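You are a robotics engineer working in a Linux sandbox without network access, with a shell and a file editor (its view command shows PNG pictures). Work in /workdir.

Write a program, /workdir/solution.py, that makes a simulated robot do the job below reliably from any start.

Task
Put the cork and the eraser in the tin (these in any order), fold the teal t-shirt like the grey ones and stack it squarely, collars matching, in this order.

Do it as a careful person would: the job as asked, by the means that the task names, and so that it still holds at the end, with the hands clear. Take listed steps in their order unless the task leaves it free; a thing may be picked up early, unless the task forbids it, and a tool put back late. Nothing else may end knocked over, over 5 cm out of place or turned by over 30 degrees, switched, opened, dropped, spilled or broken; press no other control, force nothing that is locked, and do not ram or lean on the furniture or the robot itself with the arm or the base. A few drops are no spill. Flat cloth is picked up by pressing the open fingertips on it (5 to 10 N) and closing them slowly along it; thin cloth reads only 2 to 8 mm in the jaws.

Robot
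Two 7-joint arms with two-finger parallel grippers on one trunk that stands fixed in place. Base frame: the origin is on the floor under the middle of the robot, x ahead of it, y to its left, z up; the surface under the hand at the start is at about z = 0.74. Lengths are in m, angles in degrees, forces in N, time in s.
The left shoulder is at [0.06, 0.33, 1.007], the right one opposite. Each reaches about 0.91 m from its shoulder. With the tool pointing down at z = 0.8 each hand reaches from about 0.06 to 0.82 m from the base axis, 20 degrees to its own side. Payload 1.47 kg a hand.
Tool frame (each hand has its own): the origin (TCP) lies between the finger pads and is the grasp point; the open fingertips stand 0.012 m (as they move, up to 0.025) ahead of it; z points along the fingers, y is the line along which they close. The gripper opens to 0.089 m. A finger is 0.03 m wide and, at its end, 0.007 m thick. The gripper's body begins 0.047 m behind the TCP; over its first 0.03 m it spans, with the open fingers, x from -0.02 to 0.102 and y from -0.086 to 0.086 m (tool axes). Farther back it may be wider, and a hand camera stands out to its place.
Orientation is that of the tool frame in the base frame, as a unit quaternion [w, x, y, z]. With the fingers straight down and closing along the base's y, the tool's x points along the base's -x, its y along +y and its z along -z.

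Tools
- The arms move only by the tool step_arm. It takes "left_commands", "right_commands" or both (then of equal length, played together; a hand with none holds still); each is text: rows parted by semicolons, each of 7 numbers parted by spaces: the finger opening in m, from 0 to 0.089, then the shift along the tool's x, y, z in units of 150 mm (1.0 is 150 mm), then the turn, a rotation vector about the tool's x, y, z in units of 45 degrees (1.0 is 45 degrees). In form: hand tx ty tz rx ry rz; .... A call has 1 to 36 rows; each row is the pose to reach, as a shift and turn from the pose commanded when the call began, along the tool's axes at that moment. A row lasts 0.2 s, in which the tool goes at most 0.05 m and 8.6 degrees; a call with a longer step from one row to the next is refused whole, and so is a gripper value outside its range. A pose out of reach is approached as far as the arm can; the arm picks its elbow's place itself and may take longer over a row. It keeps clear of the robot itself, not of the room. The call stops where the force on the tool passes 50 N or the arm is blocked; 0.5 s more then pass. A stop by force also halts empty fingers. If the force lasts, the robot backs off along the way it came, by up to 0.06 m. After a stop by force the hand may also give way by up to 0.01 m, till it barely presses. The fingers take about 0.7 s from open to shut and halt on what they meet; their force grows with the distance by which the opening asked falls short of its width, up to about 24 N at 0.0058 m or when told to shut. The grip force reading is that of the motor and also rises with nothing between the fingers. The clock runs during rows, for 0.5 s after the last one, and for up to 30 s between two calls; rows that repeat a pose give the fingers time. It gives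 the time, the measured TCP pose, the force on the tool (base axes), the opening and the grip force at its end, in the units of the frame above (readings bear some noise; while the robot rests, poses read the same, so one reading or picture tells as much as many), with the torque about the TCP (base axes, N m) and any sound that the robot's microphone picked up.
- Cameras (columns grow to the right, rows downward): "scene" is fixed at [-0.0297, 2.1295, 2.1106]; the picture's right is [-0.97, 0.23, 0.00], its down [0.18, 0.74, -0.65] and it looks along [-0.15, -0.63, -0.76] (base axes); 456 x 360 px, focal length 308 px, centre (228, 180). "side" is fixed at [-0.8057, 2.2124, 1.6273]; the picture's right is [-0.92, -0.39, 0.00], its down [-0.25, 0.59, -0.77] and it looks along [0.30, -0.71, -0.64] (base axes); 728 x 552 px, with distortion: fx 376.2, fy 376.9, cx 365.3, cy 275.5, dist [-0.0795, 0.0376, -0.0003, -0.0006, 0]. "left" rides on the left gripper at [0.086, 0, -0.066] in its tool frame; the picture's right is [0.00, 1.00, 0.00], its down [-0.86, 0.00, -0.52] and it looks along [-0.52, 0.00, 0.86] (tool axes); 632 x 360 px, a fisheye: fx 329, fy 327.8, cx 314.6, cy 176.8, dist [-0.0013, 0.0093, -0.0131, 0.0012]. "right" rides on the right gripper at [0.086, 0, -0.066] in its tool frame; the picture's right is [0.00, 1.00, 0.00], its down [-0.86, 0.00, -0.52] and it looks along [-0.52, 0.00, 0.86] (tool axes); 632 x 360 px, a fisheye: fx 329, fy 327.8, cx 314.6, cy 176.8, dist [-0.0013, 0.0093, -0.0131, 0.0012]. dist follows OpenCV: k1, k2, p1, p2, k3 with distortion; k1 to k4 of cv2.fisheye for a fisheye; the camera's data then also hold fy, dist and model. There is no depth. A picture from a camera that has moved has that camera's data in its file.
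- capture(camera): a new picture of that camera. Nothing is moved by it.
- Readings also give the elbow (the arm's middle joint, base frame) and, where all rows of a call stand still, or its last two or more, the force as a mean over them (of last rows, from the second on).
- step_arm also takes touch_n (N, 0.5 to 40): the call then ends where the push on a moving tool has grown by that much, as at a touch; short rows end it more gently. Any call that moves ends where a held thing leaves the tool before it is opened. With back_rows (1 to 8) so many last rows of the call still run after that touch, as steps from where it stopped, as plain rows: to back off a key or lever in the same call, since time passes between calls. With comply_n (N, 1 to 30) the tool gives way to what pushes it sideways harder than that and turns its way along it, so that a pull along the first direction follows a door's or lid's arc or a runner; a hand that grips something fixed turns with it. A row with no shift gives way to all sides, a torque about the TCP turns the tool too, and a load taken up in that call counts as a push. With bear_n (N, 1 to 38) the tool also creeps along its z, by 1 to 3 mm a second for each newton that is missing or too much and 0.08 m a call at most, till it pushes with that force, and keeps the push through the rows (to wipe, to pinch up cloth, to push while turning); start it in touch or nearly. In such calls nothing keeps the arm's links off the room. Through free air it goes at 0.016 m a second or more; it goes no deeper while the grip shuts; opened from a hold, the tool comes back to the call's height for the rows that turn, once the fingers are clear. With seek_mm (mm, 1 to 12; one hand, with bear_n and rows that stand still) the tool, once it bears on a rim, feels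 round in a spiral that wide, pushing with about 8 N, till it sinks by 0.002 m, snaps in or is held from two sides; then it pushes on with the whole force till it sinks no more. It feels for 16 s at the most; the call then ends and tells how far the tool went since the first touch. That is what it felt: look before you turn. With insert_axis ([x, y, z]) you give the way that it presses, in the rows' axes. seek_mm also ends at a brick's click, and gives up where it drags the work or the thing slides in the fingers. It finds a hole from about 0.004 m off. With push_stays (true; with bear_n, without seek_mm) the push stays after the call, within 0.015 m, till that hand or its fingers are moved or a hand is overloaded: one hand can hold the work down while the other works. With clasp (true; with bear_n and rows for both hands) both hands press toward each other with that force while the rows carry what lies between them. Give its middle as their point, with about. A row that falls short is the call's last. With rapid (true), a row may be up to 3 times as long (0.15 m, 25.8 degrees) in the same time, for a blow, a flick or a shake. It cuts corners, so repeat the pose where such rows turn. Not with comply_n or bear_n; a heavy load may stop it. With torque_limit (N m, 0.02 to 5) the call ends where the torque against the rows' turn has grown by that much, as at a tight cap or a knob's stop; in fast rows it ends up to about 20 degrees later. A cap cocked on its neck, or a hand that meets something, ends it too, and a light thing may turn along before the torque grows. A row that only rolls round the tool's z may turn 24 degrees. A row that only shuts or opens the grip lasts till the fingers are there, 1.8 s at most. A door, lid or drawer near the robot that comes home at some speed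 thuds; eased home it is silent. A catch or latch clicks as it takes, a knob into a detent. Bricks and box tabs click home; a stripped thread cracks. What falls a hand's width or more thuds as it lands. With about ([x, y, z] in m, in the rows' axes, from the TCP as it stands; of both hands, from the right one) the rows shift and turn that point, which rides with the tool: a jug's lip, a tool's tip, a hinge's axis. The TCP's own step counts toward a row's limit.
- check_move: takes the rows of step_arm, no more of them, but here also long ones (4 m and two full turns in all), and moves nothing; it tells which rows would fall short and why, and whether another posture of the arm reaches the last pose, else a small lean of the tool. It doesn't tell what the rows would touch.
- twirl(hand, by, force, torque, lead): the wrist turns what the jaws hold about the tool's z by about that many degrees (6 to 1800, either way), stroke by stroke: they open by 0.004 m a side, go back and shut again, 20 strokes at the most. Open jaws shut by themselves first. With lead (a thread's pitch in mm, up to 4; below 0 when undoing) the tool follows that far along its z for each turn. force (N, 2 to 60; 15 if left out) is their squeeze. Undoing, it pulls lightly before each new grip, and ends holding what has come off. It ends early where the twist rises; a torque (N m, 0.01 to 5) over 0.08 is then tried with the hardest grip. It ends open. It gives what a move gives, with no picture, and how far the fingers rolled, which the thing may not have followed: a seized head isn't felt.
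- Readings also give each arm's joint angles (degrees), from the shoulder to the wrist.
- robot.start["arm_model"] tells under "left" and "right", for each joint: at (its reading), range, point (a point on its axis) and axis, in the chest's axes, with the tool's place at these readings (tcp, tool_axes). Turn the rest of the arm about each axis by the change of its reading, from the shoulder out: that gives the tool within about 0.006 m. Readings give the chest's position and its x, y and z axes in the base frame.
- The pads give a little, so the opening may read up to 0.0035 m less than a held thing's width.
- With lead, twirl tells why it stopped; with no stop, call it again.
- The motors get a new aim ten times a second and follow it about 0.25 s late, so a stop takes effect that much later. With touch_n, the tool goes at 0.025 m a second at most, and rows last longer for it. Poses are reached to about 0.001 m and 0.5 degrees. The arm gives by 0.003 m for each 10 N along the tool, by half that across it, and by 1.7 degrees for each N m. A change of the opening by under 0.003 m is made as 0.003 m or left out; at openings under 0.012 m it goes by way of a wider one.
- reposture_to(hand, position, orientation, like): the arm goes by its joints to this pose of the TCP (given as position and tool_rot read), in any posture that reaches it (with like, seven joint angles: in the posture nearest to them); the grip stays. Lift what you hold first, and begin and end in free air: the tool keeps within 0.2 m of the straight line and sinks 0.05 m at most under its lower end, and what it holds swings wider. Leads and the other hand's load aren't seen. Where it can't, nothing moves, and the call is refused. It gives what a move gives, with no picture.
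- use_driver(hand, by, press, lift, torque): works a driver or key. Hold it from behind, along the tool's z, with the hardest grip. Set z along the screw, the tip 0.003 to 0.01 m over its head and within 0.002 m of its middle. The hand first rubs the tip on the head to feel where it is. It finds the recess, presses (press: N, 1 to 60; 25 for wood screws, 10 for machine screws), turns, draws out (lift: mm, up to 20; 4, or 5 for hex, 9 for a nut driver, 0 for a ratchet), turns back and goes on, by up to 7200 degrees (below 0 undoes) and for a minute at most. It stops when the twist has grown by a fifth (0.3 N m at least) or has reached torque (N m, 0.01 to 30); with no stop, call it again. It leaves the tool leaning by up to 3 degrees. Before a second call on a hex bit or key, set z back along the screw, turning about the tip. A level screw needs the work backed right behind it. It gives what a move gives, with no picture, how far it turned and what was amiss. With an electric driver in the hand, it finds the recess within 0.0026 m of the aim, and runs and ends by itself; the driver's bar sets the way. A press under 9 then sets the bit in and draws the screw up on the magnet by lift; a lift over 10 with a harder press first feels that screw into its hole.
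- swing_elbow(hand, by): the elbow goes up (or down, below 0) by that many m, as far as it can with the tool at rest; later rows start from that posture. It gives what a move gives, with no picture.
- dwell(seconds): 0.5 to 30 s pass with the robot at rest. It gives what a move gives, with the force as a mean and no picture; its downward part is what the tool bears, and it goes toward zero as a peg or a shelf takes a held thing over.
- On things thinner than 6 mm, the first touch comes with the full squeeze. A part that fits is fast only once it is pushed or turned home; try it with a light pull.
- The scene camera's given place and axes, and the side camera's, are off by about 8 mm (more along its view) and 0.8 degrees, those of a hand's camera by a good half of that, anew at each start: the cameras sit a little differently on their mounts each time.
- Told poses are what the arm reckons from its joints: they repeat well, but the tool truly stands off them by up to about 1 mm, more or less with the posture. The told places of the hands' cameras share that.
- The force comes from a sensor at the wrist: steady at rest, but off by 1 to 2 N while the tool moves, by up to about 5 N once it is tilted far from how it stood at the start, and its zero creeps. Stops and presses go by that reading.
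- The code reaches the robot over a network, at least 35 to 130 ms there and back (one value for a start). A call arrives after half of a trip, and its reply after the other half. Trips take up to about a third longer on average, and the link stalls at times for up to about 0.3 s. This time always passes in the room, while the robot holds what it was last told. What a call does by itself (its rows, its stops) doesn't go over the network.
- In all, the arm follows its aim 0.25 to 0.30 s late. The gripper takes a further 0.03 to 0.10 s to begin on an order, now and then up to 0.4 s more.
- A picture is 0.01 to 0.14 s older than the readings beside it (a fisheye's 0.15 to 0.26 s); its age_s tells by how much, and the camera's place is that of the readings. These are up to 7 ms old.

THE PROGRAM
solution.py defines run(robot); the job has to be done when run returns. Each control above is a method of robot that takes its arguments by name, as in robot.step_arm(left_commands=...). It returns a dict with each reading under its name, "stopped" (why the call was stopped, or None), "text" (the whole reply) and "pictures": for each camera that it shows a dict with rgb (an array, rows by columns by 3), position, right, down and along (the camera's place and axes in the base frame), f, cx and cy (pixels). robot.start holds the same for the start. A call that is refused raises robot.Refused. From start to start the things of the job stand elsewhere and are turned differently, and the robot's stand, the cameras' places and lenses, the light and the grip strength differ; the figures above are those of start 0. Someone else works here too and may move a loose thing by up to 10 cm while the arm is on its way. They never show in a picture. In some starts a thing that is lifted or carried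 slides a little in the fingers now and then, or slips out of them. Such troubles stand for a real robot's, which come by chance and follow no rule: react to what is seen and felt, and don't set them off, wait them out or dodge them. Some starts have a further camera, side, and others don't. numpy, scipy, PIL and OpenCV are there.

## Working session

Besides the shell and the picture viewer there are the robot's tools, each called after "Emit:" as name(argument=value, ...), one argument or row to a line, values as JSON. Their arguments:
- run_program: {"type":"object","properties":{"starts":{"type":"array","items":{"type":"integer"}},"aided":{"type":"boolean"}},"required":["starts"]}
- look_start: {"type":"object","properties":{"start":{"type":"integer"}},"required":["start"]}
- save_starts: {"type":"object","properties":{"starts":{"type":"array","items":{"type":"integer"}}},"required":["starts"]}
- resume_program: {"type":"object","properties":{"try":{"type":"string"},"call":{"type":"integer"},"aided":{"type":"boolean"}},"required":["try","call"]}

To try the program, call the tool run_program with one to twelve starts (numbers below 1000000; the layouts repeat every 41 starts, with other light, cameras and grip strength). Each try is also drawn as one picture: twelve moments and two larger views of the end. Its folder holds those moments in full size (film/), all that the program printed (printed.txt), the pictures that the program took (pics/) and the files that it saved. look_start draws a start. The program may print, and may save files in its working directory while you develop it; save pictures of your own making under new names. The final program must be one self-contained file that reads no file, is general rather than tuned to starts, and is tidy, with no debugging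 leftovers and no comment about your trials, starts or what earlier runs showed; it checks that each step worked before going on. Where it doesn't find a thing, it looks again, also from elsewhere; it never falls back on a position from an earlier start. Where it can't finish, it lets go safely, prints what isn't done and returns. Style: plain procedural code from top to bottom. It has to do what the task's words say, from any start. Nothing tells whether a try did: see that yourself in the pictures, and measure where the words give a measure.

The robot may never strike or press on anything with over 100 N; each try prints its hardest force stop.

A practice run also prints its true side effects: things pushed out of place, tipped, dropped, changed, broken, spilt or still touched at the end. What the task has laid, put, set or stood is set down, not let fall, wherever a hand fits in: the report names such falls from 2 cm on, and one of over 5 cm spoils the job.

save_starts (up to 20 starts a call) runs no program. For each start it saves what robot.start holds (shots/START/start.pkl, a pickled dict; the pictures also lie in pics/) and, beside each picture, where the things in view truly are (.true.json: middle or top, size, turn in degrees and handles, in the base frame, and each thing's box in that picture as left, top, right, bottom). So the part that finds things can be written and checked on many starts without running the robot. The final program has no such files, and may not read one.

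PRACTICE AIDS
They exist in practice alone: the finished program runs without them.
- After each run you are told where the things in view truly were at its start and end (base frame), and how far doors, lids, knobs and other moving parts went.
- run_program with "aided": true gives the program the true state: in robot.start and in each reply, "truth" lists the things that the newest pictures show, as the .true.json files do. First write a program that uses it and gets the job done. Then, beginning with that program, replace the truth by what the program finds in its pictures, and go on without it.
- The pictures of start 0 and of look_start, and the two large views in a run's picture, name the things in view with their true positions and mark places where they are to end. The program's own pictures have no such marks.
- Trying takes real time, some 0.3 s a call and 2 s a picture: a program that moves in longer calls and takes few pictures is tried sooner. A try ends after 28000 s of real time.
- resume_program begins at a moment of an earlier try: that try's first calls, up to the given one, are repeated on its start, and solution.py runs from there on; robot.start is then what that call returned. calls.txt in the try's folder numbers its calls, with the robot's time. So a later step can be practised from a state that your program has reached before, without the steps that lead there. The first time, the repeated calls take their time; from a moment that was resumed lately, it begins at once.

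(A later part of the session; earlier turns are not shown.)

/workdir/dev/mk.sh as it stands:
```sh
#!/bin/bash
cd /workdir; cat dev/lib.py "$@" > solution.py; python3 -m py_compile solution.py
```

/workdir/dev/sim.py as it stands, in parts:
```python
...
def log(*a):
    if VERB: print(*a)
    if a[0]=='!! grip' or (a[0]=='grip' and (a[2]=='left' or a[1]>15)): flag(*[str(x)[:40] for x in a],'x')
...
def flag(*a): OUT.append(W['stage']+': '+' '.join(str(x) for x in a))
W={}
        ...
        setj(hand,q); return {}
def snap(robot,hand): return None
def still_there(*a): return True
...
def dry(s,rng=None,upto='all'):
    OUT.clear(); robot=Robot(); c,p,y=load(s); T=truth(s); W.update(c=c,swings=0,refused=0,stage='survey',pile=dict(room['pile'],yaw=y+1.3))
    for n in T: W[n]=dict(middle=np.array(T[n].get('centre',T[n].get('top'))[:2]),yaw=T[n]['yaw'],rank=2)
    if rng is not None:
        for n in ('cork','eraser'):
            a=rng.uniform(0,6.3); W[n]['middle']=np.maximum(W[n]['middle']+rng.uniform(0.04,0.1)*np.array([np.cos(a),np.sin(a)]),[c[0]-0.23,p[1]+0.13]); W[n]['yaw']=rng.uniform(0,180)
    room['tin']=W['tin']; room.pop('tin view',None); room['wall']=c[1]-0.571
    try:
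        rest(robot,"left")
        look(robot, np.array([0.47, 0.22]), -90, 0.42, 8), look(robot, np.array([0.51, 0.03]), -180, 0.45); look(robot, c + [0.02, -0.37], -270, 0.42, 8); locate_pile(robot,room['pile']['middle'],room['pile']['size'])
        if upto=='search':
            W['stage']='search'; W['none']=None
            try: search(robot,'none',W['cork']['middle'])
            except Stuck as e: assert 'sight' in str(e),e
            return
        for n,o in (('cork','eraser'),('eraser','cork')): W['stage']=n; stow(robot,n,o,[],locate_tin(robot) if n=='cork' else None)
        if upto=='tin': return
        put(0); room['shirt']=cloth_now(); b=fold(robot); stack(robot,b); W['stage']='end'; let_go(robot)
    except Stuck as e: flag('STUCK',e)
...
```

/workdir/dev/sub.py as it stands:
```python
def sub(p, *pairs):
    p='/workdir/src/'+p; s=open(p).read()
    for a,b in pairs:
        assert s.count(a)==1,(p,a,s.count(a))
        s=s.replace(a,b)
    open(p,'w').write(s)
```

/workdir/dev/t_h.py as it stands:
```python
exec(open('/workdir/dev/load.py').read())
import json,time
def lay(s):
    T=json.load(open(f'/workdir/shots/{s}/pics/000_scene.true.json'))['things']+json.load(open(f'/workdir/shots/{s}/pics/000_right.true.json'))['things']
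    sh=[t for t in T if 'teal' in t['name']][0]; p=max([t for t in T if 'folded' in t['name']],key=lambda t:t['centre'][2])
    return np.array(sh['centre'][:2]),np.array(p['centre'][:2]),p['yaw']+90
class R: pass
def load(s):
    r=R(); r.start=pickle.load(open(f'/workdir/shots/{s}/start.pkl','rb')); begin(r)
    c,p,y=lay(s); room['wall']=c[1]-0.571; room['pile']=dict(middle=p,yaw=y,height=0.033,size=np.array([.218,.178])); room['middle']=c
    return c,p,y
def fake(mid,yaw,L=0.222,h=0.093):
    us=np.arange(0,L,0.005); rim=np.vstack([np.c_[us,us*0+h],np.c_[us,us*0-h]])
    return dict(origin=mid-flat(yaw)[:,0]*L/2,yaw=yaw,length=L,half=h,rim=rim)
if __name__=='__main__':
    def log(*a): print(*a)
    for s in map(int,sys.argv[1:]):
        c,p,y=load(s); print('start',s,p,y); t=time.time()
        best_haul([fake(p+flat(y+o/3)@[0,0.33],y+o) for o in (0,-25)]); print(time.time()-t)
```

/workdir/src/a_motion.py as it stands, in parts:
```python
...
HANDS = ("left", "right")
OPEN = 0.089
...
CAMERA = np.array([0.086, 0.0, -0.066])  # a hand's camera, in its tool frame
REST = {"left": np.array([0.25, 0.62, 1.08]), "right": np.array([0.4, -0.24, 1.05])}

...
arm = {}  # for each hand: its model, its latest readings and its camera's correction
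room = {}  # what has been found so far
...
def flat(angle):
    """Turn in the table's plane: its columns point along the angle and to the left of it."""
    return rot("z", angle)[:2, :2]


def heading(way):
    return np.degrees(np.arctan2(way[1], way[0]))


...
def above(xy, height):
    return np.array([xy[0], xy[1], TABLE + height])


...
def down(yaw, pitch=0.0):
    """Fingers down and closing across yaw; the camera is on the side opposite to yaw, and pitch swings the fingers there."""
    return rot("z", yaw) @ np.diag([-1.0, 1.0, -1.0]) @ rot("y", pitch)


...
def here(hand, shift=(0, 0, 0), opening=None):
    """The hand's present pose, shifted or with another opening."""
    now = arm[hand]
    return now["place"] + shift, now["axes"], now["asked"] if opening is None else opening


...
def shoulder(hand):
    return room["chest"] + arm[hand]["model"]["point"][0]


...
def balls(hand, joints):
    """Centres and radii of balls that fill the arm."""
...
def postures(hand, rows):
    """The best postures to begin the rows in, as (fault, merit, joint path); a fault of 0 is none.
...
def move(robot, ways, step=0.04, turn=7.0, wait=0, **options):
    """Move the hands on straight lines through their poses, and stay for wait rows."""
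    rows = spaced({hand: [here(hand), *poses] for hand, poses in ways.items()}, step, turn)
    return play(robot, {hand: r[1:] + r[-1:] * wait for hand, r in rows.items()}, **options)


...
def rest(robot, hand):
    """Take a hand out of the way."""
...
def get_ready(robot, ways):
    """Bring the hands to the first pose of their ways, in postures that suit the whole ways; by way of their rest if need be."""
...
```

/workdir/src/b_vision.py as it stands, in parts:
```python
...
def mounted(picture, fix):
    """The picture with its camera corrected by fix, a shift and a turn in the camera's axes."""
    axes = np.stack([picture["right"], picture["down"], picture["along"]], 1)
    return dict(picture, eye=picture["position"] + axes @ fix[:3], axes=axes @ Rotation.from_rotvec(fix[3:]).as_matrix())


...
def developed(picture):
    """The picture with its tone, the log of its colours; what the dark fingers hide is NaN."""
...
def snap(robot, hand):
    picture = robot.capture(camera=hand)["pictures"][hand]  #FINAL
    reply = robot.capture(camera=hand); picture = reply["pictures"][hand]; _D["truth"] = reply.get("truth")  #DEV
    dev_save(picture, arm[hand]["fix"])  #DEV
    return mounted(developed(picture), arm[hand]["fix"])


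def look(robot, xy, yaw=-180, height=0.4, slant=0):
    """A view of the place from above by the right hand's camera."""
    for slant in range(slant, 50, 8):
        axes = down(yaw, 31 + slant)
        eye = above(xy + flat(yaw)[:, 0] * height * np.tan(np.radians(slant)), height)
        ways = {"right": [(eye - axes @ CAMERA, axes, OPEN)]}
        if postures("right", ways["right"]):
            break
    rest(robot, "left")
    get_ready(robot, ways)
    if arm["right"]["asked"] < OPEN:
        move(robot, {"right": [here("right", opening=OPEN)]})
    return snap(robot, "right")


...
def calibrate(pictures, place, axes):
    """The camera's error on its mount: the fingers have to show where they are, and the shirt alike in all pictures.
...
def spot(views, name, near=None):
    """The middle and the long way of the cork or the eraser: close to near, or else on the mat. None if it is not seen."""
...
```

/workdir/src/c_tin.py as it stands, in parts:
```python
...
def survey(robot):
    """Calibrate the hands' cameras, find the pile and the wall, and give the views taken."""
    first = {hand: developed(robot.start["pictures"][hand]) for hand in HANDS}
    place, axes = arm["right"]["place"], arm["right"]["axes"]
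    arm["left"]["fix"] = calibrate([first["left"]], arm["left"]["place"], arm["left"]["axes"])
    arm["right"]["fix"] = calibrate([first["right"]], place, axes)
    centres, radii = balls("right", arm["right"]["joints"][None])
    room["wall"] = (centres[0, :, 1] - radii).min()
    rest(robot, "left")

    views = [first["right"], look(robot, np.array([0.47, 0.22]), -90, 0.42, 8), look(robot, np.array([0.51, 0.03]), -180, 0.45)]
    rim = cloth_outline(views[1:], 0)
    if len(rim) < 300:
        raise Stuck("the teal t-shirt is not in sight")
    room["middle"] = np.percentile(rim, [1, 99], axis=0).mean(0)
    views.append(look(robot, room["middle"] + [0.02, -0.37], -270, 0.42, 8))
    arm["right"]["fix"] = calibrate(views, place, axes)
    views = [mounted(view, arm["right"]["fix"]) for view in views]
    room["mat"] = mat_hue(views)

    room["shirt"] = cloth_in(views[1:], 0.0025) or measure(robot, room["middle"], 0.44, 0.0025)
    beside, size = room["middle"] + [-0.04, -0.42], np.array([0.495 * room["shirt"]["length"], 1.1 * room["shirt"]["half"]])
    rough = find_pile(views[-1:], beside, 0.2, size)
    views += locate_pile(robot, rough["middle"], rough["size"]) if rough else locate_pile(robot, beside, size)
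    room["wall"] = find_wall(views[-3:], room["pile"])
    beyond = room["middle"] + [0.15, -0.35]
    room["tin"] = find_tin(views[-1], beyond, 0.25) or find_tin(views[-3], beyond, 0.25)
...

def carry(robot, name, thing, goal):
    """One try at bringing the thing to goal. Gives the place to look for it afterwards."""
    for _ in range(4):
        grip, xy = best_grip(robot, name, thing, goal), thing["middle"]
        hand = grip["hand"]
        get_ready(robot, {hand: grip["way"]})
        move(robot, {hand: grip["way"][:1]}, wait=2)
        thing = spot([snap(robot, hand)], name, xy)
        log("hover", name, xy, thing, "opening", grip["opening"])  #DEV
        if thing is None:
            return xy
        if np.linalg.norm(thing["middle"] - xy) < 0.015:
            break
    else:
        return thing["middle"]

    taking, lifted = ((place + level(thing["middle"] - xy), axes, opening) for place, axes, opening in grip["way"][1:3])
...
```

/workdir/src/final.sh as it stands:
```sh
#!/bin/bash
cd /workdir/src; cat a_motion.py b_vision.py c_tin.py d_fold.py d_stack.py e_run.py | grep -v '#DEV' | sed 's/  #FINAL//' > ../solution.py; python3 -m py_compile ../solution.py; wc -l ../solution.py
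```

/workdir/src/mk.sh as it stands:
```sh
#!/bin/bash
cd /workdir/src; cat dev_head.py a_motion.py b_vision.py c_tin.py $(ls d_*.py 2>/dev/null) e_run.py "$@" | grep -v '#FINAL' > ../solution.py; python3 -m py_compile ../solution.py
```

View /workdir/dev/m.jpg

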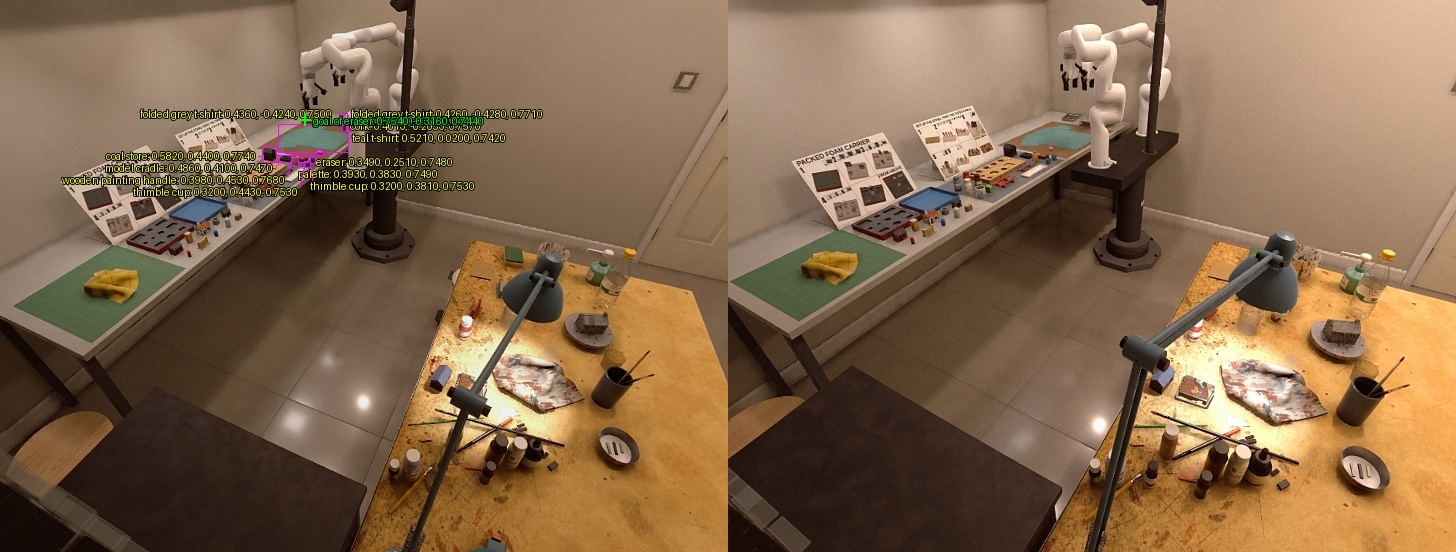

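```bash
cd /workdir/dev; python3 - <<'E'
from sub import sub
sub('b_vision.py',
('''    """A view of the place from above by the right hand's camera."""
    for slant in range(slant, 50, 8):
        axes = down(yaw, 31 + slant)
        eye = above(xy + flat(yaw)[:, 0] * height * np.tan(np.radians(slant)), height)
        ways = {"right": [(eye - axes @ CAMERA, axes, OPEN)]}
        if postures("right", ways["right"]):
            break
    rest(robot, "left")
    get_ready(robot, ways)
    if arm["right"]["asked"] < OPEN:
        move(robot, {"right": [here("right", opening=OPEN)]})
    return snap(robot, "right")
''','''    """A view of the place from above, slanted as far as the arm needs to reach."""
    hand = room["looker"]
    for slant, yaw in itertools.product(range(slant, 50, 8), (yaw, heading(shoulder(hand) - above(xy, 0)))):
        axes = down(yaw, 31 + slant)
        eye = above(xy + flat(yaw)[:, 0] * height * np.tan(np.radians(slant)), height)
        ways = {hand: [(eye - axes @ CAMERA, axes, OPEN)]}
        if postures(hand, ways[hand]):
            break
    rest(robot, HANDS[hand == "left"])
    get_ready(robot, ways)
    if arm[hand]["asked"] < OPEN:
        move(robot, {hand: [here(hand, opening=OPEN)]})
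    return snap(robot, hand)
'''))
sub('c_tin.py',
('''    """Calibrate the hands' cameras, find the pile and the wall, and give the views taken."""
    first = {hand: developed(robot.start["pictures"][hand]) for hand in HANDS}
    place, axes = arm["right"]["place"], arm["right"]["axes"]
    arm["left"]["fix"] = calibrate([first["left"]], arm["left"]["place"], arm["left"]["axes"])
    arm["right"]["fix"] = calibrate([first["right"]], place, axes)
    centres, radii = balls("right", arm["right"]["joints"][None])
    room["wall"] = (centres[0, :, 1] - radii).min()
    rest(robot, "left")

    views = [first["right"], look(robot, np.array([0.47, 0.22]), -90, 0.42, 8), look(robot, np.array([0.51, 0.03]), -180, 0.45)]
''','''    """Calibrate the hands' cameras, find the pile and the wall, and give the views taken.

    The right hand does the looking, unless its camera is washed out.
    """
    first = {hand: developed(robot.start["pictures"][hand]) for hand in HANDS}
    for hand in HANDS:
        arm[hand]["sees"] = (first[hand]["colours"].max(2) > 250).mean() < 0.35
        arm[hand]["fix"] = calibrate([first[hand]], arm[hand]["place"], arm[hand]["axes"])
    hand = room["looker"] = "right" if arm["right"]["sees"] else "left"
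    place, axes = arm[hand]["place"], arm[hand]["axes"]
    centres, radii = balls("right", arm["right"]["joints"][None])
    room["wall"] = (centres[0, :, 1] - radii).min()

    views = [first[hand], look(robot, np.array([0.47, 0.22]), -90, 0.42, 8), look(robot, np.array([0.51, 0.03]), -180, 0.45)]
'''),
('''    arm["right"]["fix"] = calibrate(views, place, axes)
    views = [mounted(view, arm["right"]["fix"]) for view in views]
''','''    arm[hand]["fix"] = calibrate(views, place, axes)
    views = [mounted(view, arm[hand]["fix"]) for view in views]
'''),
('''def carry(robot, name, thing, goal):''','''def glance(robot, hand, name, xy):
    """The thing that should be at xy, as this hand's camera sees it; a washed-out camera takes it on trust."""
    return spot([snap(robot, hand)], name, xy) if arm[hand]["sees"] else dict(room[name], middle=xy)


def carry(robot, name, thing, goal):'''),
)
E
git diff --no-index --stat ../src_bak3 ../src | tail -3
```

```text
bash: git: command not found
```

```bash
cd /workdir/dev; python3 - <<'E'
from sub import sub
sub('c_tin.py',
('''def glance(robot, hand, name, xy):
    """The thing that should be at xy, as this hand's camera sees it; a washed-out camera takes it on trust."""
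    return spot([snap(robot, hand)], name, xy) if arm[hand]["sees"] else dict(room[name], middle=xy)
''','''def glance(robot, hand, name, thing):
    """The thing as this hand's camera sees it now, or None; as it was last seen if that camera is washed out."""
    return spot([snap(robot, hand)], name, thing["middle"]) if arm[hand]["sees"] else thing
'''),
('''        thing = spot([snap(robot, hand)], name, xy)
        log("hover"''','''        thing = glance(robot, hand, name, thing)
        log("hover"'''),
('''    thing = spot([snap(robot, hand)], name, xy)
    log("low"''','''    thing = glance(robot, hand, name, thing)
    log("low"'''))
s=open('sim.py').read()
s=s.replace("room['tin']=W['tin'];","room['looker']=os.environ.get('EYE','right'); [arm[h].update(sees=True) for h in HANDS]; room['tin']=W['tin'];")
s=s.replace('        rest(robot,"left")\n','')
s=s.replace("def snap(robot,hand): return None","""if 'RR' in os.environ: REST['right']=np.array(eval(os.environ['RR']))
def snap(robot,hand):
    z=arm[hand]['axes']@[-0.515,0,0.857]; sl=np.degrees(np.arccos(-z[2]))
    if sl>float(os.environ.get('SL',99)): flag('slant',sl.round())
""")
open('sim.py','w').write(s)
E
nproc
time (EYE=right python3 sim.py all 0 0 1 2 3 4 5 6 7 8 9 > /tmp/r0.txt &
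for rr in "0.4,-0.24,1.05" "0.25,-0.36,1.25" "0.2,-0.3,1.1"; do (EYE=left RR=$rr python3 sim.py all 0 0 1 2 3 4 5 > "/tmp/l_$rr.txt" 2>&1 &) ; done; wait; sleep 45); cat /tmp/r0.txt; tail -n 20 /tmp/l_*.txt
```

```text
2
==> /tmp/l_0.2,-0.3,1.1.txt <==
1 refused 0 of 61 | survey: swing right low 0.122 0.122 0.122 wall -0.013 stray 0.011
4 refused 0 of 59 | cork: swing right low 0.121 0.121 0.121 wall 0.018 stray 0.021; cork: swing right low 0.121 0.121 0.121 wall 0.011 stray 0.007; stack: swing right low 0.121 0.121 0.121 wall 0.017 stray 0.006

==> /tmp/l_0.25,-0.36,1.25.txt <==

==> /tmp/l_0.4,-0.24,1.05.txt <==
0 refused 0 of 73 | survey: swing left armgap -0.043; cork: swing left armgap -0.023; stack: swing left armgap -0.057; stack: rows armgap -0.049; end: swing left armgap -0.057
1 refused 0 of 74 | survey: swing left armgap -0.014; stack: swing left armgap -0.022; stack: rows armgap -0.019; end: swing left armgap -0.022
2 refused 0 of 78 | survey: swing left armgap -0.033; cork: swing left armgap -0.024; eraser: swing left armgap -0.000; side1: swing left armgap -0.000; stack: swing left armgap -0.061; stack: rows armgap -0.045; end: swing left armgap -0.061
3 refused 0 of 75 | survey: swing left armgap -0.041; cork: swing left armgap -0.034; eraser: swing left armgap -0.002; side1: swing left armgap -0.002; stack: swing left armgap -0.051; stack: rows armgap -0.038; end: swing left armgap -0.051
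4 refused 0 of 71 | survey: swing left armgap -0.038; cork: swing left armgap -0.037; stack: swing left armgap -0.055; stack: rows armgap -0.045; end: swing left armgap -0.055
5 refused 0 of 75 | survey: swing left armgap -0.055; cork: swing left armgap -0.046; stack: swing left armgap -0.056; stack: rows armgap -0.043; end: swing left armgap -0.056
real	3m21.354s
user	1m29.848s
sys	0m0.112s
```

```bash
cd /workdir/dev; python3 - <<'E'
from sub import sub
sub('a_motion.py',('"right": np.array([0.4, -0.24, 1.05])}','"right": np.array([0.25, -0.36, 1.25])}'))
E
pgrep -f sim.py; (SL=9 EYE=right python3 sim.py all 0 > /tmp/r0.txt 2>&1 & SL=30 EYE=left python3 sim.py all 0 > /tmp/l0.txt 2>&1; wait); echo R; cut -c1-250 /tmp/r0.txt; echo L; cut -c1-250 /tmp/l0.txt
```

```text
R
0 refused 0 of 42 | cork: slant 29.0; eraser: slant 31.0; side1: slant 31.0; sleeve: slant 31.0; side2: slant 31.0; collar: slant 39.0; stack: slant 44.0
1 refused 0 of 40 | cork: slant 31.0; eraser: slant 28.0; side1: slant 31.0; sleeve: slant 31.0; side2: slant 31.0; collar: slant 39.0; stack: slant 44.0
2 refused 0 of 42 | cork: slant 31.0; eraser: slant 22.0; side1: slant 31.0; sleeve: slant 31.0; side2: slant 31.0; collar: slant 39.0; stack: slant 44.0
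3 refused 0 of 42 | cork: slant 31.0; eraser: slant 31.0; side1: slant 31.0; sleeve: slant 31.0; side2: slant 31.0; collar: slant 39.0; stack: slant 44.0
4 refused 0 of 41 | cork: slant 31.0; eraser: slant 13.0; side1: slant 31.0; sleeve: slant 31.0; side2: slant 31.0; collar: slant 39.0; stack: slant 44.0
5 refused 0 of 42 | cork: slant 31.0; eraser: slant 31.0; side1: slant 31.0; sleeve: slant 31.0; side2: slant 31.0; collar: slant 39.0; stack: slant 44.0
6 refused 0 of 40 | cork: slant 31.0; eraser: slant 31.0; side1: slant 31.0; sleeve: slant 31.0; side2: slant 31.0; collar: slant 39.0; stack: slant 44.0
7 refused 0 of 42 | cork: slant 31.0; eraser: slant 20.0; side1: slant 31.0; sleeve: slant 31.0; side2: slant 31.0; collar: slant 39.0; stack: slant 44.0
8 refused 0 of 42 | cork: slant 31.0; eraser: slant 31.0; side1: slant 31.0; sleeve: slant 31.0; side2: slant 31.0; collar: slant 39.0; stack: slant 44.0
9 refused 0 of 40 | cork: slant 31.0; eraser: slant 11.0; side1: slant 31.0; sleeve: slant 31.0; side2: slant 31.0; collar: slant 39.0; stack: slant 44.0
10 refused 0 of 40 | cork: slant 20.0; eraser: slant 26.0; side1: slant 31.0; sleeve: slant 31.0; side2: slant 31.0; collar: slant 39.0; stack: slant 44.0
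11 refused 0 of 37 | cork: slant 31.0; eraser: slant 13.0; side1: slant 31.0; sleeve: slant 31.0; side2: slant 31.0; collar: slant 39.0; stack: slant 49.0
12 refused 0 of 38 | cork: slant 31.0; eraser: slant 31.0; side1: slant 31.0; sleeve: slant 31.0; side2: slant 31.0; collar: slant 39.0; stack: slant 44.0
13 refused 0 of 41 | cork: swing right low 0.122 0.122 0.122 wall 0.009 stray 0.013; cork: slant 31.0; eraser: slant 31.0; side1: slant 31.0; sleeve: slant 31.0; side2: slant 31.0; collar: slant 39.0; stack: slant 44.0
14 refused 0 of 40 | cork: swing right low 0.121 0.121 0.121 wall 0.018 stray 0.012; cork: slant 31.0; eraser: slant 31.0; side1: slant 31.0; sleeve: slant 31.0; side2: slant 31.0; collar: slant 39.0; stack: slant 44.0
15 refused 0 of 40 | cork: slant 25.0; eraser: slant 13.0; side1: slant 31.0; sleeve: slant 31.0; side2: slant 31.0; collar: slant 39.0; stack: slant 44.0
16 refused 0 of 40 | cork: slant 31.0; eraser: slant 31.0; side1: slant 31.0; sleeve: slant 31.0; side2: slant 31.0; collar: slant 39.0; stack: slant 44.0
17 refused 0 of 42 | cork: slant 31.0; side1: slant 31.0; sleeve: slant 31.0; side2: slant 31.0; collar: slant 39.0; stack: slant 44.0
18 refused 0 of 41 | cork: swing right low 0.121 0.121 0.121 wall 0.015 stray 0.016; cork: slant 31.0; eraser: slant 17.0; side1: slant 31.0; sleeve: slant 31.0; side2: slant 31.0; collar: slant 39.0; stack: slant 44.0
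19 refused 0 of 40 | cork: slant 31.0; eraser: slant 31.0; side1: slant 31.0; sleeve: slant 31.0; side2: slant 31.0; collar: slant 39.0; stack: slant 44.0
20 refused 0 of 39 | cork: slant 31.0; eraser: slant 31.0; side1: slant 31.0; sleeve: slant 31.0; side2: slant 31.0; collar: slant 39.0; stack: slant 44.0; stack: rows right wall 0.025
21 refused 0 of 42 | cork: slant 31.0; eraser: slant 18.0; side1: slant 31.0; sleeve: slant 31.0; side2: slant 31.0; collar: slant 39.0; stack: slant 44.0
22 refused 0 of 42 | cork: slant 31.0; side1: slant 31.0; sleeve: slant 31.0; side2: slant 31.0; collar: slant 39.0; stack: slant 44.0
23 refused 0 of 40 | cork: slant 31.0; eraser: slant 24.0; side1: slant 31.0; sleeve: slant 31.0; side2: slant 31.0; collar: slant 39.0; stack: slant 44.0
24 refused 0 of 39 | cork: slant 31.0; eraser: slant 31.0; side1: slant 31.0; sleeve: slant 31.0; side2: slant 31.0; collar: slant 39.0; stack: slant 44.0
25 refused 0 of 42 | cork: slant 31.0; eraser: slant 29.0; side1: slant 31.0; sleeve: slant 31.0; side2: slant 31.0; collar: slant 39.0; stack: slant 44.0
26 refused 0 of 38 | cork: slant 31.0; eraser: slant 23.0; side1: slant 31.0; sleeve: slant 31.0; side2: slant 31.0; collar: slant 39.0; stack: slant 49.0; stack: rows right wall 0.017
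27 refused 0 of 42 | cork: slant 31.0; eraser: slant 31.0; side1: slant 31.0; sleeve: slant 31.0; side2: slant 31.0; collar: slant 39.0; stack: slant 44.0
28 refused 0 of 42 | cork: slant 31.0; eraser: slant 30.0; side1: slant 31.0; sleeve: slant 31.0; side2: slant 31.0; collar: slant 39.0; stack: slant 44.0
29 refused 0 of 42 | cork: slant 31.0; side1: slant 31.0; sleeve: slant 31.0; side2: slant 31.0; collar: slant 39.0; stack: slant 44.0
30 refused 0 of 38 | cork: slant 31.0; eraser: slant 13.0; side1: slant 31.0; sleeve: slant 31.0; side2: slant 31.0; collar: slant 39.0; stack: slant 49.0
31 refused 0 of 39 | cork: slant 31.0; eraser: slant 15.0; side1: slant 31.0; sleeve: slant 31.0; side2: slant 31.0; collar: slant 39.0; stack: slant 44.0
32 refused 0 of 40 | cork: slant 31.0; eraser: slant 31.0; side1: slant 31.0; sleeve: slant 31.0; side2: slant 31.0; collar: slant 39.0; stack: slant 44.0
33 refused 0 of 41 | cork: swing right low 0.121 0.121 0.121 wall 0.016 stray 0.015; cork: slant 31.0; eraser: slant 31.0; side1: slant 31.0; sleeve: slant 31.0; side2: slant 31.0; collar: slant 39.0; stack: slant 44.0
34 refused 0 of 39 | cork: slant 31.0; eraser: slant 22.0; side1: slant 31.0; sleeve: slant 31.0; side2: slant 31.0; collar: slant 39.0; stack: slant 44.0
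35 refused 0 of 40 | cork: slant 31.0; eraser: slant 31.0; side1: slant 31.0; sleeve: slant 31.0; side2: slant 31.0; collar: slant 39.0; stack: slant 44.0
36 refused 0 of 39 | cork: slant 31.0; eraser: slant 31.0; side1: slant 31.0; sleeve: slant 31.0; side2: slant 31.0; collar: slant 39.0; stack: slant 44.0
37 refused 0 of 41 | cork: grip 16 right 37.5 x; cork: slant 16.0; eraser: slant 31.0; side1: slant 31.0; sleeve: slant 31.0; side2: slant 31.0; collar: slant 39.0; stack: slant 44.0
38 refused 0 of 40 | cork: slant 26.0; eraser: slant 23.0; side1: slant 31.0; sleeve: slant 31.0; side2: slant 31.0; collar: slant 39.0; stack: slant 44.0
39 refused 0 of 42 | cork: slant 31.0; eraser: slant 24.0; side1: slant 31.0; sleeve: slant 31.0; side2: slant 31.0; collar: slant 39.0; stack: slant 44.0; stack: rows right wall 0.025
40 refused 0 of 42 | cork: slant 31.0; eraser: slant 31.0; side1: slant 31.0; sleeve: slant 31.0; side2: slant 31.0; collar: slant 39.0; stack: slant 44.0
L
0 refused 0 of 56 | eraser: slant 31.0; side1: slant 31.0; sleeve: slant 31.0; side2: slant 31.0; collar: slant 39.0; stack: slant 44.0
1 refused 0 of 61 | cork: slant 31.0; side1: slant 31.0; sleeve: slant 31.0; side2: slant 31.0; collar: slant 39.0; stack: slant 44.0
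2 refused 0 of 56 | cork: slant 31.0; side1: slant 31.0; sleeve: slant 31.0; side2: slant 31.0; collar: slant 39.0; stack: slant 44.0
3 refused 0 of 55 | cork: slant 31.0; eraser: slant 31.0; side1: slant 31.0; sleeve: slant 31.0; side2: slant 31.0; collar: slant 39.0; stack: slant 44.0
4 refused 0 of 56 | cork: slant 31.0; side1: slant 31.0; sleeve: slant 31.0; side2: slant 31.0; collar: slant 39.0; stack: slant 44.0
5 refused 0 of 54 | cork: slant 31.0; eraser: slant 31.0; side1: slant 31.0; sleeve: slant 31.0; side2: slant 31.0; collar: slant 39.0; stack: slant 44.0
6 refused 0 of 51 | cork: slant 31.0; eraser: slant 31.0; side1: slant 31.0; sleeve: swing right armgap -0.033; sleeve: slant 31.0; side2: slant 31.0; collar: slant 39.0; stack: slant 44.0
7 refused 0 of 55 | cork: slant 31.0; side1: slant 31.0; sleeve: slant 31.0; side2: slant 31.0; collar: slant 39.0; stack: slant 44.0
8 refused 0 of 54 | cork: slant 31.0; eraser: slant 31.0; side1: slant 31.0; sleeve: slant 31.0; side2: slant 31.0; collar: slant 39.0; stack: slant 44.0
9 refused 0 of 65 | cork: slant 31.0; cork: swing right low 0.121 0.121 0.121 wall 0.017 stray 0.009; side1: slant 31.0; sleeve: slant 31.0; side2: slant 31.0; collar: slant 39.0; stack: slant 44.0
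10 refused 0 of 63 | side1: slant 31.0; sleeve: slant 31.0; side2: slant 31.0; collar: slant 39.0; stack: slant 44.0
11 refused 0 of 56 | survey: swing right low 0.122 0.122 0.122 wall -0.011 stray 0.006; cork: slant 31.0; side1: slant 31.0; sleeve: slant 31.0; side2: slant 31.0; collar: slant 39.0; stack: slant 49.0
12 refused 0 of 54 | survey: swing right low 0.121 0.121 0.121 wall -0.007 stray 0.007; cork: slant 31.0; eraser: slant 31.0; side1: slant 31.0; sleeve: slant 31.0; side2: slant 31.0; collar: slant 39.0; stack: slant 44.0
13 refused 0 of 56 | survey: swing right low 0.122 0.122 0.122 wall -0.007 stray 0.006; cork: slant 31.0; eraser: slant 31.0; side1: slant 31.0; sleeve: slant 31.0; side2: slant 31.0; collar: slant 39.0; stack: slant 44.0
14 refused 0 of 56 | cork: slant 31.0; eraser: slant 31.0; side1: slant 31.0; sleeve: slant 31.0; side2: slant 31.0; collar: slant 39.0; stack: slant 44.0
15 refused 0 of 62 | eraser: swing right low 0.121 0.121 0.121 wall 0.018 stray 0.008; side1: slant 31.0; sleeve: slant 31.0; side2: slant 31.0; collar: slant 39.0; stack: slant 44.0
16 refused 0 of 52 | cork: slant 31.0; eraser: slant 31.0; side1: slant 31.0; sleeve: swing right armgap -0.033; sleeve: slant 31.0; side2: slant 31.0; collar: slant 39.0; stack: slant 44.0
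17 refused 0 of 61 | cork: slant 31.0; side1: slant 31.0; sleeve: slant 31.0; side2: slant 31.0; collar: slant 39.0; stack: slant 44.0
18 refused 0 of 55 | cork: slant 31.0; side1: slant 31.0; sleeve: slant 31.0; side2: slant 31.0; collar: slant 39.0; stack: slant 44.0
19 refused 0 of 52 | cork: slant 31.0; eraser: slant 31.0; side1: slant 31.0; sleeve: slant 31.0; side2: slant 31.0; collar: slant 39.0; stack: slant 44.0
20 refused 0 of 59 | survey: swing right low 0.121 0.121 0.121 wall 0.004 stray 0.009; cork: slant 31.0; eraser: slant 31.0; side1: slant 31.0; sleeve: slant 31.0; side2: slant 31.0; collar: slant 39.0; stack: slant 44.0; stack: rows right wall 0.025
21 refused 0 of 55 | cork: slant 31.0; side1: slant 31.0; sleeve: slant 31.0; side2: slant 31.0; collar: slant 39.0; stack: slant 44.0
22 refused 0 of 53 | cork: slant 31.0; side1: slant 31.0; sleeve: slant 31.0; side2: slant 31.0; collar: slant 39.0; stack: slant 44.0
23 refused 0 of 62 | cork: slant 31.0; cork: swing right low 0.121 0.121 0.121 wall 0.018 stray 0.008; side1: slant 31.0; sleeve: slant 31.0; side2: slant 31.0; collar: slant 39.0; stack: slant 44.0
24 refused 0 of 54 | cork: slant 31.0; eraser: slant 31.0; side1: slant 31.0; sleeve: slant 31.0; side2: slant 31.0; collar: slant 39.0; stack: slant 44.0
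25 refused 0 of 57 | survey: swing right low 0.122 0.122 0.122 wall -0.004 stray 0.007; cork: slant 31.0; side1: slant 31.0; sleeve: slant 31.0; side2: slant 31.0; collar: slant 39.0; stack: slant 44.0
26 refused 0 of 55 | cork: slant 31.0; cork: swing right low 0.121 0.121 0.121 wall 0.019 stray 0.007; side1: slant 31.0; sleeve: slant 31.0; side2: slant 31.0; collar: slant 39.0; stack: slant 49.0; stack: rows right wall 0.016
27 refused 0 of 53 | cork: slant 31.0; eraser: slant 31.0; side1: slant 31.0; sleeve: slant 31.0; side2: slant 31.0; collar: slant 39.0; stack: slant 44.0
28 refused 0 of 55 | cork: slant 31.0; eraser: slant 30.0; side1: slant 31.0; sleeve: slant 31.0; side2: slant 31.0; collar: slant 39.0; stack: slant 44.0
29 refused 0 of 57 | cork: slant 31.0; side1: slant 31.0; sleeve: slant 31.0; side2: slant 31.0; collar: slant 39.0; stack: slant 44.0
30 refused 0 of 55 | cork: slant 31.0; side1: slant 31.0; sleeve: slant 31.0; side2: slant 31.0; collar: slant 39.0; stack: slant 49.0
31 refused 0 of 56 | survey: swing right low 0.121 0.121 0.121 wall -0.009 stray 0.006; cork: slant 31.0; side1: slant 31.0; sleeve: slant 31.0; side2: slant 31.0; collar: slant 39.0; stack: slant 44.0
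32 refused 0 of 60 | cork: slant 31.0; eraser: slant 31.0; side1: slant 31.0; sleeve: slant 31.0; side2: slant 31.0; collar: slant 39.0; stack: slant 44.0
33 refused 0 of 54 | cork: slant 31.0; eraser: slant 31.0; side1: slant 31.0; sleeve: slant 31.0; side2: slant 31.0; collar: slant 39.0; stack: slant 44.0
34 refused 0 of 57 | survey: swing right low 0.122 0.122 0.122 wall -0.015 stray 0.006; cork: slant 31.0; side1: slant 31.0; sleeve: slant 31.0; side2: slant 31.0; collar: slant 39.0; stack: slant 44.0
35 refused 0 of 51 | cork: slant 31.0; eraser: slant 31.0; side1: slant 31.0; sleeve: slant 31.0; side2: slant 31.0; collar: slant 39.0; stack: slant 44.0
36 refused 0 of 53 | cork: slant 31.0; eraser: slant 31.0; side1: slant 31.0; sleeve: slant 31.0; side2: slant 31.0; collar: slant 39.0; stack: slant 44.0
37 refused 0 of 55 | cork: grip 16 right 37.5 x; eraser: slant 31.0; side1: slant 31.0; sleeve: slant 31.0; side2: slant 31.0; collar: slant 39.0; stack: slant 44.0
38 refused 0 of 62 | side1: slant 31.0; sleeve: slant 31.0; side2: slant 31.0; collar: slant 39.0; stack: slant 44.0
39 refused 0 of 60 | cork: slant 31.0; side1: slant 31.0; sleeve: slant 31.0; side2: slant 31.0; collar: slant 39.0; stack: slant 44.0; stack: rows right wall 0.025; stack: swing right low 0.121 0.121 0.121 wall 0.016 stray 0.004
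40 refused 0 of 56 | cork: slant 31.0; eraser: slant 31.0; side1: slant 31.0; sleeve: slant 31.0; side2: slant 31.0; collar: slant 39.0; stack: slant 44.0
```

```bash
cd /workdir/dev; t(){ for rr in "$@"; do echo "== $rr"; EYE=left RR=$rr python3 sim.py all 0 6 11 13 34 26 2>&1 | cut -c1-250; done; }; (t "0.3,-0.26,1.3" "0.35,-0.3,1.3" "0.25,-0.25,1.28" > /tmp/a.txt & t "0.3,-0.33,1.27" "0.4,-0.3,1.33" "0.2,-0.2,1.25" > /tmp/b.txt; wait); cat /tmp/a.txt /tmp/b.txt
```

```text
== 0.3,-0.26,1.3
6 refused 0 of 50 | sleeve: swing right armgap -0.007
11 refused 0 of 52 | sleeve: swing right armgap -0.001
13 refused 0 of 53 | sleeve: swing right armgap -0.001
34 refused 0 of 52 | sleeve: swing right armgap -0.001
26 refused 0 of 55 | cork: swing right low 0.121 0.121 0.121 wall 0.017 stray 0.006; sleeve: swing right armgap -0.001; stack: rows right wall 0.017; stack: swing right low 0.121 0.121 0.121 wall 0.013 stray 0.005
== 0.35,-0.3,1.3
6 refused 0 of 50 | sleeve: swing right armgap -0.055
11 refused 0 of 51 | sleeve: swing right armgap -0.016
13 refused 0 of 52 | sleeve: swing right armgap -0.016
34 refused 0 of 54 | eraser: swing right low 0.122 0.122 0.122 wall 0.018 stray 0.005; sleeve: swing right armgap -0.016
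26 refused 0 of 56 | cork: swing right low 0.121 0.121 0.121 wall 0.017 stray 0.006; eraser: swing right low 0.121 0.121 0.121 wall 0.019 stray 0.005; sleeve: swing right armgap -0.016; stack: rows right wall 0.017; stack: swing right low 0.121 0.121
== 0.25,-0.25,1.28
6 refused 0 of 51 | sleeve: swing right armgap -0.038
11 refused 0 of 54 | survey: swing right low 0.122 0.122 0.122 wall -0.009 stray 0.006
13 refused 0 of 54 | survey: swing right low 0.122 0.122 0.122 wall -0.004 stray 0.006
34 refused 0 of 57 | survey: swing right low 0.122 0.122 0.122 wall -0.014 stray 0.009; eraser: swing right low 0.122 0.122 0.122 wall 0.018 stray 0.007
26 refused 0 of 54 | cork: swing right low 0.121 0.121 0.121 wall 0.017 stray 0.007; eraser: swing right low 0.121 0.121 0.121 wall 0.018 stray 0.007; stack: rows right wall 0.016
== 0.3,-0.33,1.27
6 refused 0 of 51 | sleeve: swing right armgap -0.015
11 refused 0 of 54 | sleeve: swing right armgap -0.004
13 refused 0 of 56 | survey: swing right low 0.122 0.122 0.122 wall -0.003 stray 0.004; eraser: swing right low 0.122 0.122 0.122 wall 0.019 stray 0.006; sleeve: swing right armgap -0.004
34 refused 0 of 56 | eraser: swing right low 0.122 0.122 0.122 wall 0.018 stray 0.006; sleeve: swing right armgap -0.004
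26 refused 0 of 55 | cork: swing right low 0.121 0.121 0.121 wall 0.018 stray 0.006; eraser: swing right low 0.121 0.121 0.121 wall 0.018 stray 0.006; sleeve: swing right armgap -0.004; stack: rows right wall 0.016
== 0.4,-0.3,1.33
6 refused 0 of 50 | sleeve: swing right armgap -0.066
11 refused 0 of 50 | sleeve: swing right armgap -0.054; stack: rows right wall 0.030
13 refused 0 of 52 | sleeve: swing right armgap -0.054
34 refused 0 of 51 | sleeve: swing right armgap -0.054
26 refused 0 of 51 | sleeve: swing right armgap -0.054; stack: rows right wall 0.017
== 0.2,-0.2,1.25
6 refused 0 of 51 | sleeve: swing right armgap -0.029
11 refused 0 of 55 | survey: swing right low 0.122 0.122 0.122 wall -0.011 stray 0.008
13 refused 0 of 54 | survey: swing right low 0.122 0.122 0.122 wall -0.006 stray 0.011
34 refused 0 of 56 | survey: swing right low 0.122 0.122 0.122 wall -0.016 stray 0.009
26 refused 0 of 53 | cork: swing right low 0.121 0.121 0.121 wall 0.017 stray 0.008; stack: rows right wall 0.016
```

```bash
cd /workdir/dev; python3 - <<'E'
from sub import sub
sub('a_motion.py',('"right": np.array([0.25, -0.36, 1.25])}','"right": np.array([0.3, -0.26, 1.3])}'))
E
cd ..; bash src/mk.sh; sed -i 's/\.mean() < 0.35$/.mean() < 0.35 and hand == "left"/' solution.py; grep -n '"sees"\] =' solution.py
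```

```text
749:        arm[hand]["sees"] = (first[hand]["colours"].max(2) > 250).mean() < 0.35 and hand == "left"
```

Emit:
run_program(
  starts=[414149,6,34],
)

```text
start 414149: the program ran to its end; ended at 347 s after 175 calls; force stops 0; side effects: none; picture: runs/070_start414149/film.png
truly, at the start (base frame, m): cork middle [0.326, -0.187, 0.757], turned -97.0 degrees; tin top [0.681, -0.417, 0.744], turned -80.0 degrees; eraser middle [0.426, 0.25, 0.748], turned 134.0 degrees; teal t-shirt middle [0.521, 0.02, 0.742], its own corners (two of the hem, then the upper outer ends) [[0.29, -0.146, 0.742], [0.289, 0.187, 0.742], [0.636, 0.273, 0.743], [0.636, -0.232, 0.743]], the middle of its top edge [0.724, 0.02, 0.742], 100% lying open; folded grey t-shirt middle [0.441, -0.372, 0.771], turned -90.0 degrees; folded grey t-shirt middle [0.451, -0.369, 0.75], turned -93.0 degrees; tin middle [0.681, -0.417, 0.75], turned -80.0 degrees; palette middle [0.393, 0.383, 0.749], turned -90.0 degrees; thimble cup middle [0.32, 0.381, 0.753], turned -90.0 degrees
truly, at the end (base frame, m): cork middle [0.693, -0.447, 0.761], turned -134.0 degrees; tin top [0.681, -0.417, 0.744], turned -80.0 degrees; eraser middle [0.678, -0.378, 0.752], turned -4.0 degrees; teal t-shirt middle [0.432, -0.379, 0.793], its own corners (two of the hem, then the upper outer ends) [[0.53, -0.342, 0.792], [0.523, -0.426, 0.788], [0.466, -0.329, 0.799], [0.463, -0.341, 0.801]], the middle of its top edge [0.542, -0.375, 0.786], 28% lying open; drip tray middle [0.315, 0.579, 0.746], turned -90.0 degrees; purple brush middle [0.374, 0.566, 0.756], turned 1.0 degrees; red round brush middle [0.332, 0.772, 0.756], turned 1.0 degrees; thimble cup middle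 [0.32, 0.443, 0.753], turned -90.0 degrees; red round brush middle [0.374, 0.772, 0.756], turned 1.0 degrees; wooden painting handle middle [0.398, 0.453, 0.768], turned -90.0 degrees; thimble cup middle [0.32, 0.381, 0.753], turned -90.0 degrees; palette middle [0.393, 0.383, 0.749], turned -90.0 degrees; stubby brown paint pot middle [0.435, 0.877, 0.775], turned -90.0 degrees

start 6: the program ran to its end; ended at 320 s after 163 calls; force stops 0; side effects: none; picture: runs/070_start6/film.png
truly, at the start (base frame, m): cork middle [0.467, -0.181, 0.757], turned -3.0 degrees; tin top [0.648, -0.386, 0.744], turned -112.0 degrees; eraser middle [0.38, 0.222, 0.748], turned 20.0 degrees; teal t-shirt middle [0.471, 0.02, 0.742], its own corners (two of the hem, then the upper outer ends) [[0.24, -0.146, 0.742], [0.239, 0.187, 0.742], [0.586, 0.273, 0.743], [0.586, -0.232, 0.743]], the middle of its top edge [0.674, 0.02, 0.742], 100% lying open; folded grey t-shirt middle [0.378, -0.423, 0.771], turned -88.0 degrees; folded grey t-shirt middle [0.388, -0.419, 0.75], turned -91.0 degrees; palette middle [0.343, 0.383, 0.749], turned -90.0 degrees; model cradle middle [0.436, 0.41, 0.747], turned -90.0 degrees; thimble cup middle [0.27, 0.381, 0.753], turned -90.0 degrees; coal store middle [0.532, 0.44, 0.774], turned -90.0 degrees; wooden painting handle middle [0.348, 0.453, 0.768], turned -90.0 degrees; tin middle [0.648, -0.386, 0.75], turned -112.0 degrees
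truly, at the end (base frame, m): cork middle [0.635, -0.415, 0.761], turned -29.0 degrees; tin top [0.648, -0.386, 0.744], turned -112.0 degrees; eraser middle [0.659, -0.354, 0.752], turned -2.0 degrees; teal t-shirt middle [0.371, -0.424, 0.793], its own corners (two of the hem, then the upper outer ends) [[0.468, -0.386, 0.792], [0.466, -0.45, 0.79], [0.392, -0.379, 0.8], [0.384, -0.36, 0.804]], the middle of its top edge [0.48, -0.417, 0.788], 28% lying open; purple brush middle [0.324, 0.566, 0.756], turned 1.0 degrees; drip tray middle [0.265, 0.579, 0.746], turned -90.0 degrees; red round brush middle [0.282, 0.772, 0.756], turned 1.0 degrees; red round brush middle [0.324, 0.772, 0.756], turned 1.0 degrees; wooden painting handle middle [0.348, 0.453, 0.768], turned -90.0 degrees; thimble cup middle [0.27, 0.443, 0.753], turned -90.0 degrees; thimble cup middle [0.27, 0.381, 0.753], turned -90.0 degrees; palette middle [0.343, 0.383, 0.749], turned -90.0 degrees; stubby brown paint pot middle [0.385, 0.877, 0.775], turned -90.0 degrees; model cradle middle [0.436, 0.41, 0.747], turned -90.0 degrees

start 34: the program ran to its end; ended at 267 s after 137 calls; force stops 0; side effects: none; picture: runs/070_start34/film.png
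truly, at the start (base frame, m): cork middle [0.297, -0.217, 0.757], turned -174.0 degrees; tin top [0.642, -0.347, 0.744], turned -113.0 degrees; eraser middle [0.35, 0.347, 0.748], turned 146.0 degrees; teal t-shirt middle [0.471, 0.07, 0.742], its own corners (two of the hem, then the upper outer ends) [[0.24, -0.097, 0.742], [0.24, 0.236, 0.742], [0.586, 0.322, 0.743], [0.586, -0.182, 0.743]], the middle of its top edge [0.674, 0.07, 0.742], 100% lying open; folded grey t-shirt middle [0.4, -0.368, 0.771], turned -89.0 degrees; folded grey t-shirt middle [0.41, -0.364, 0.75], turned -91.0 degrees; tin middle [0.642, -0.347, 0.75], turned -113.0 degrees; palette middle [0.343, 0.433, 0.749], turned -90.0 degrees; model cradle middle [0.436, 0.46, 0.747], turned -90.0 degrees; thimble cup middle [0.27, 0.431, 0.753], turned -90.0 degrees; coal store middle [0.532, 0.49, 0.774], turned -90.0 degrees; wooden painting handle middle [0.348, 0.503, 0.768], turned -90.0 degrees; thimble cup middle [0.27, 0.493, 0.753], turned -90.0 degrees
truly, at the end (base frame, m): cork middle [0.632, -0.375, 0.761], turned 167.0 degrees; tin top [0.642, -0.347, 0.744], turned -113.0 degrees; eraser middle [0.66, -0.311, 0.752], turned 92.0 degrees; teal t-shirt middle [0.386, 0.067, 0.753], its own corners (two of the hem, then the upper outer ends) [[0.294, 0.037, 0.756], [0.295, 0.099, 0.755], [0.364, 0.03, 0.764], [0.36, 0.043, 0.766]], the middle of its top edge [0.278, 0.065, 0.743], 28% lying open; purple brush middle [0.324, 0.616, 0.756], turned 1.0 degrees; drip tray middle [0.265, 0.629, 0.746], turned -90.0 degrees; wooden painting handle middle [0.348, 0.503, 0.768], turned -90.0 degrees; thimble cup middle [0.27, 0.493, 0.753], turned -90.0 degrees; thimble cup middle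 [0.27, 0.431, 0.753], turned -90.0 degrees; red round brush middle [0.282, 0.822, 0.756], turned 1.0 degrees; palette middle [0.343, 0.433, 0.749], turned -90.0 degrees; red round brush middle [0.324, 0.822, 0.756], turned 1.0 degrees; model cradle middle [0.436, 0.46, 0.747], turned -90.0 degrees; coal store middle [0.532, 0.49, 0.774], turned -90.0 degrees
Stopped: the pile of grey shirts is not in sight. Not done: stack it on the grey ones.
```

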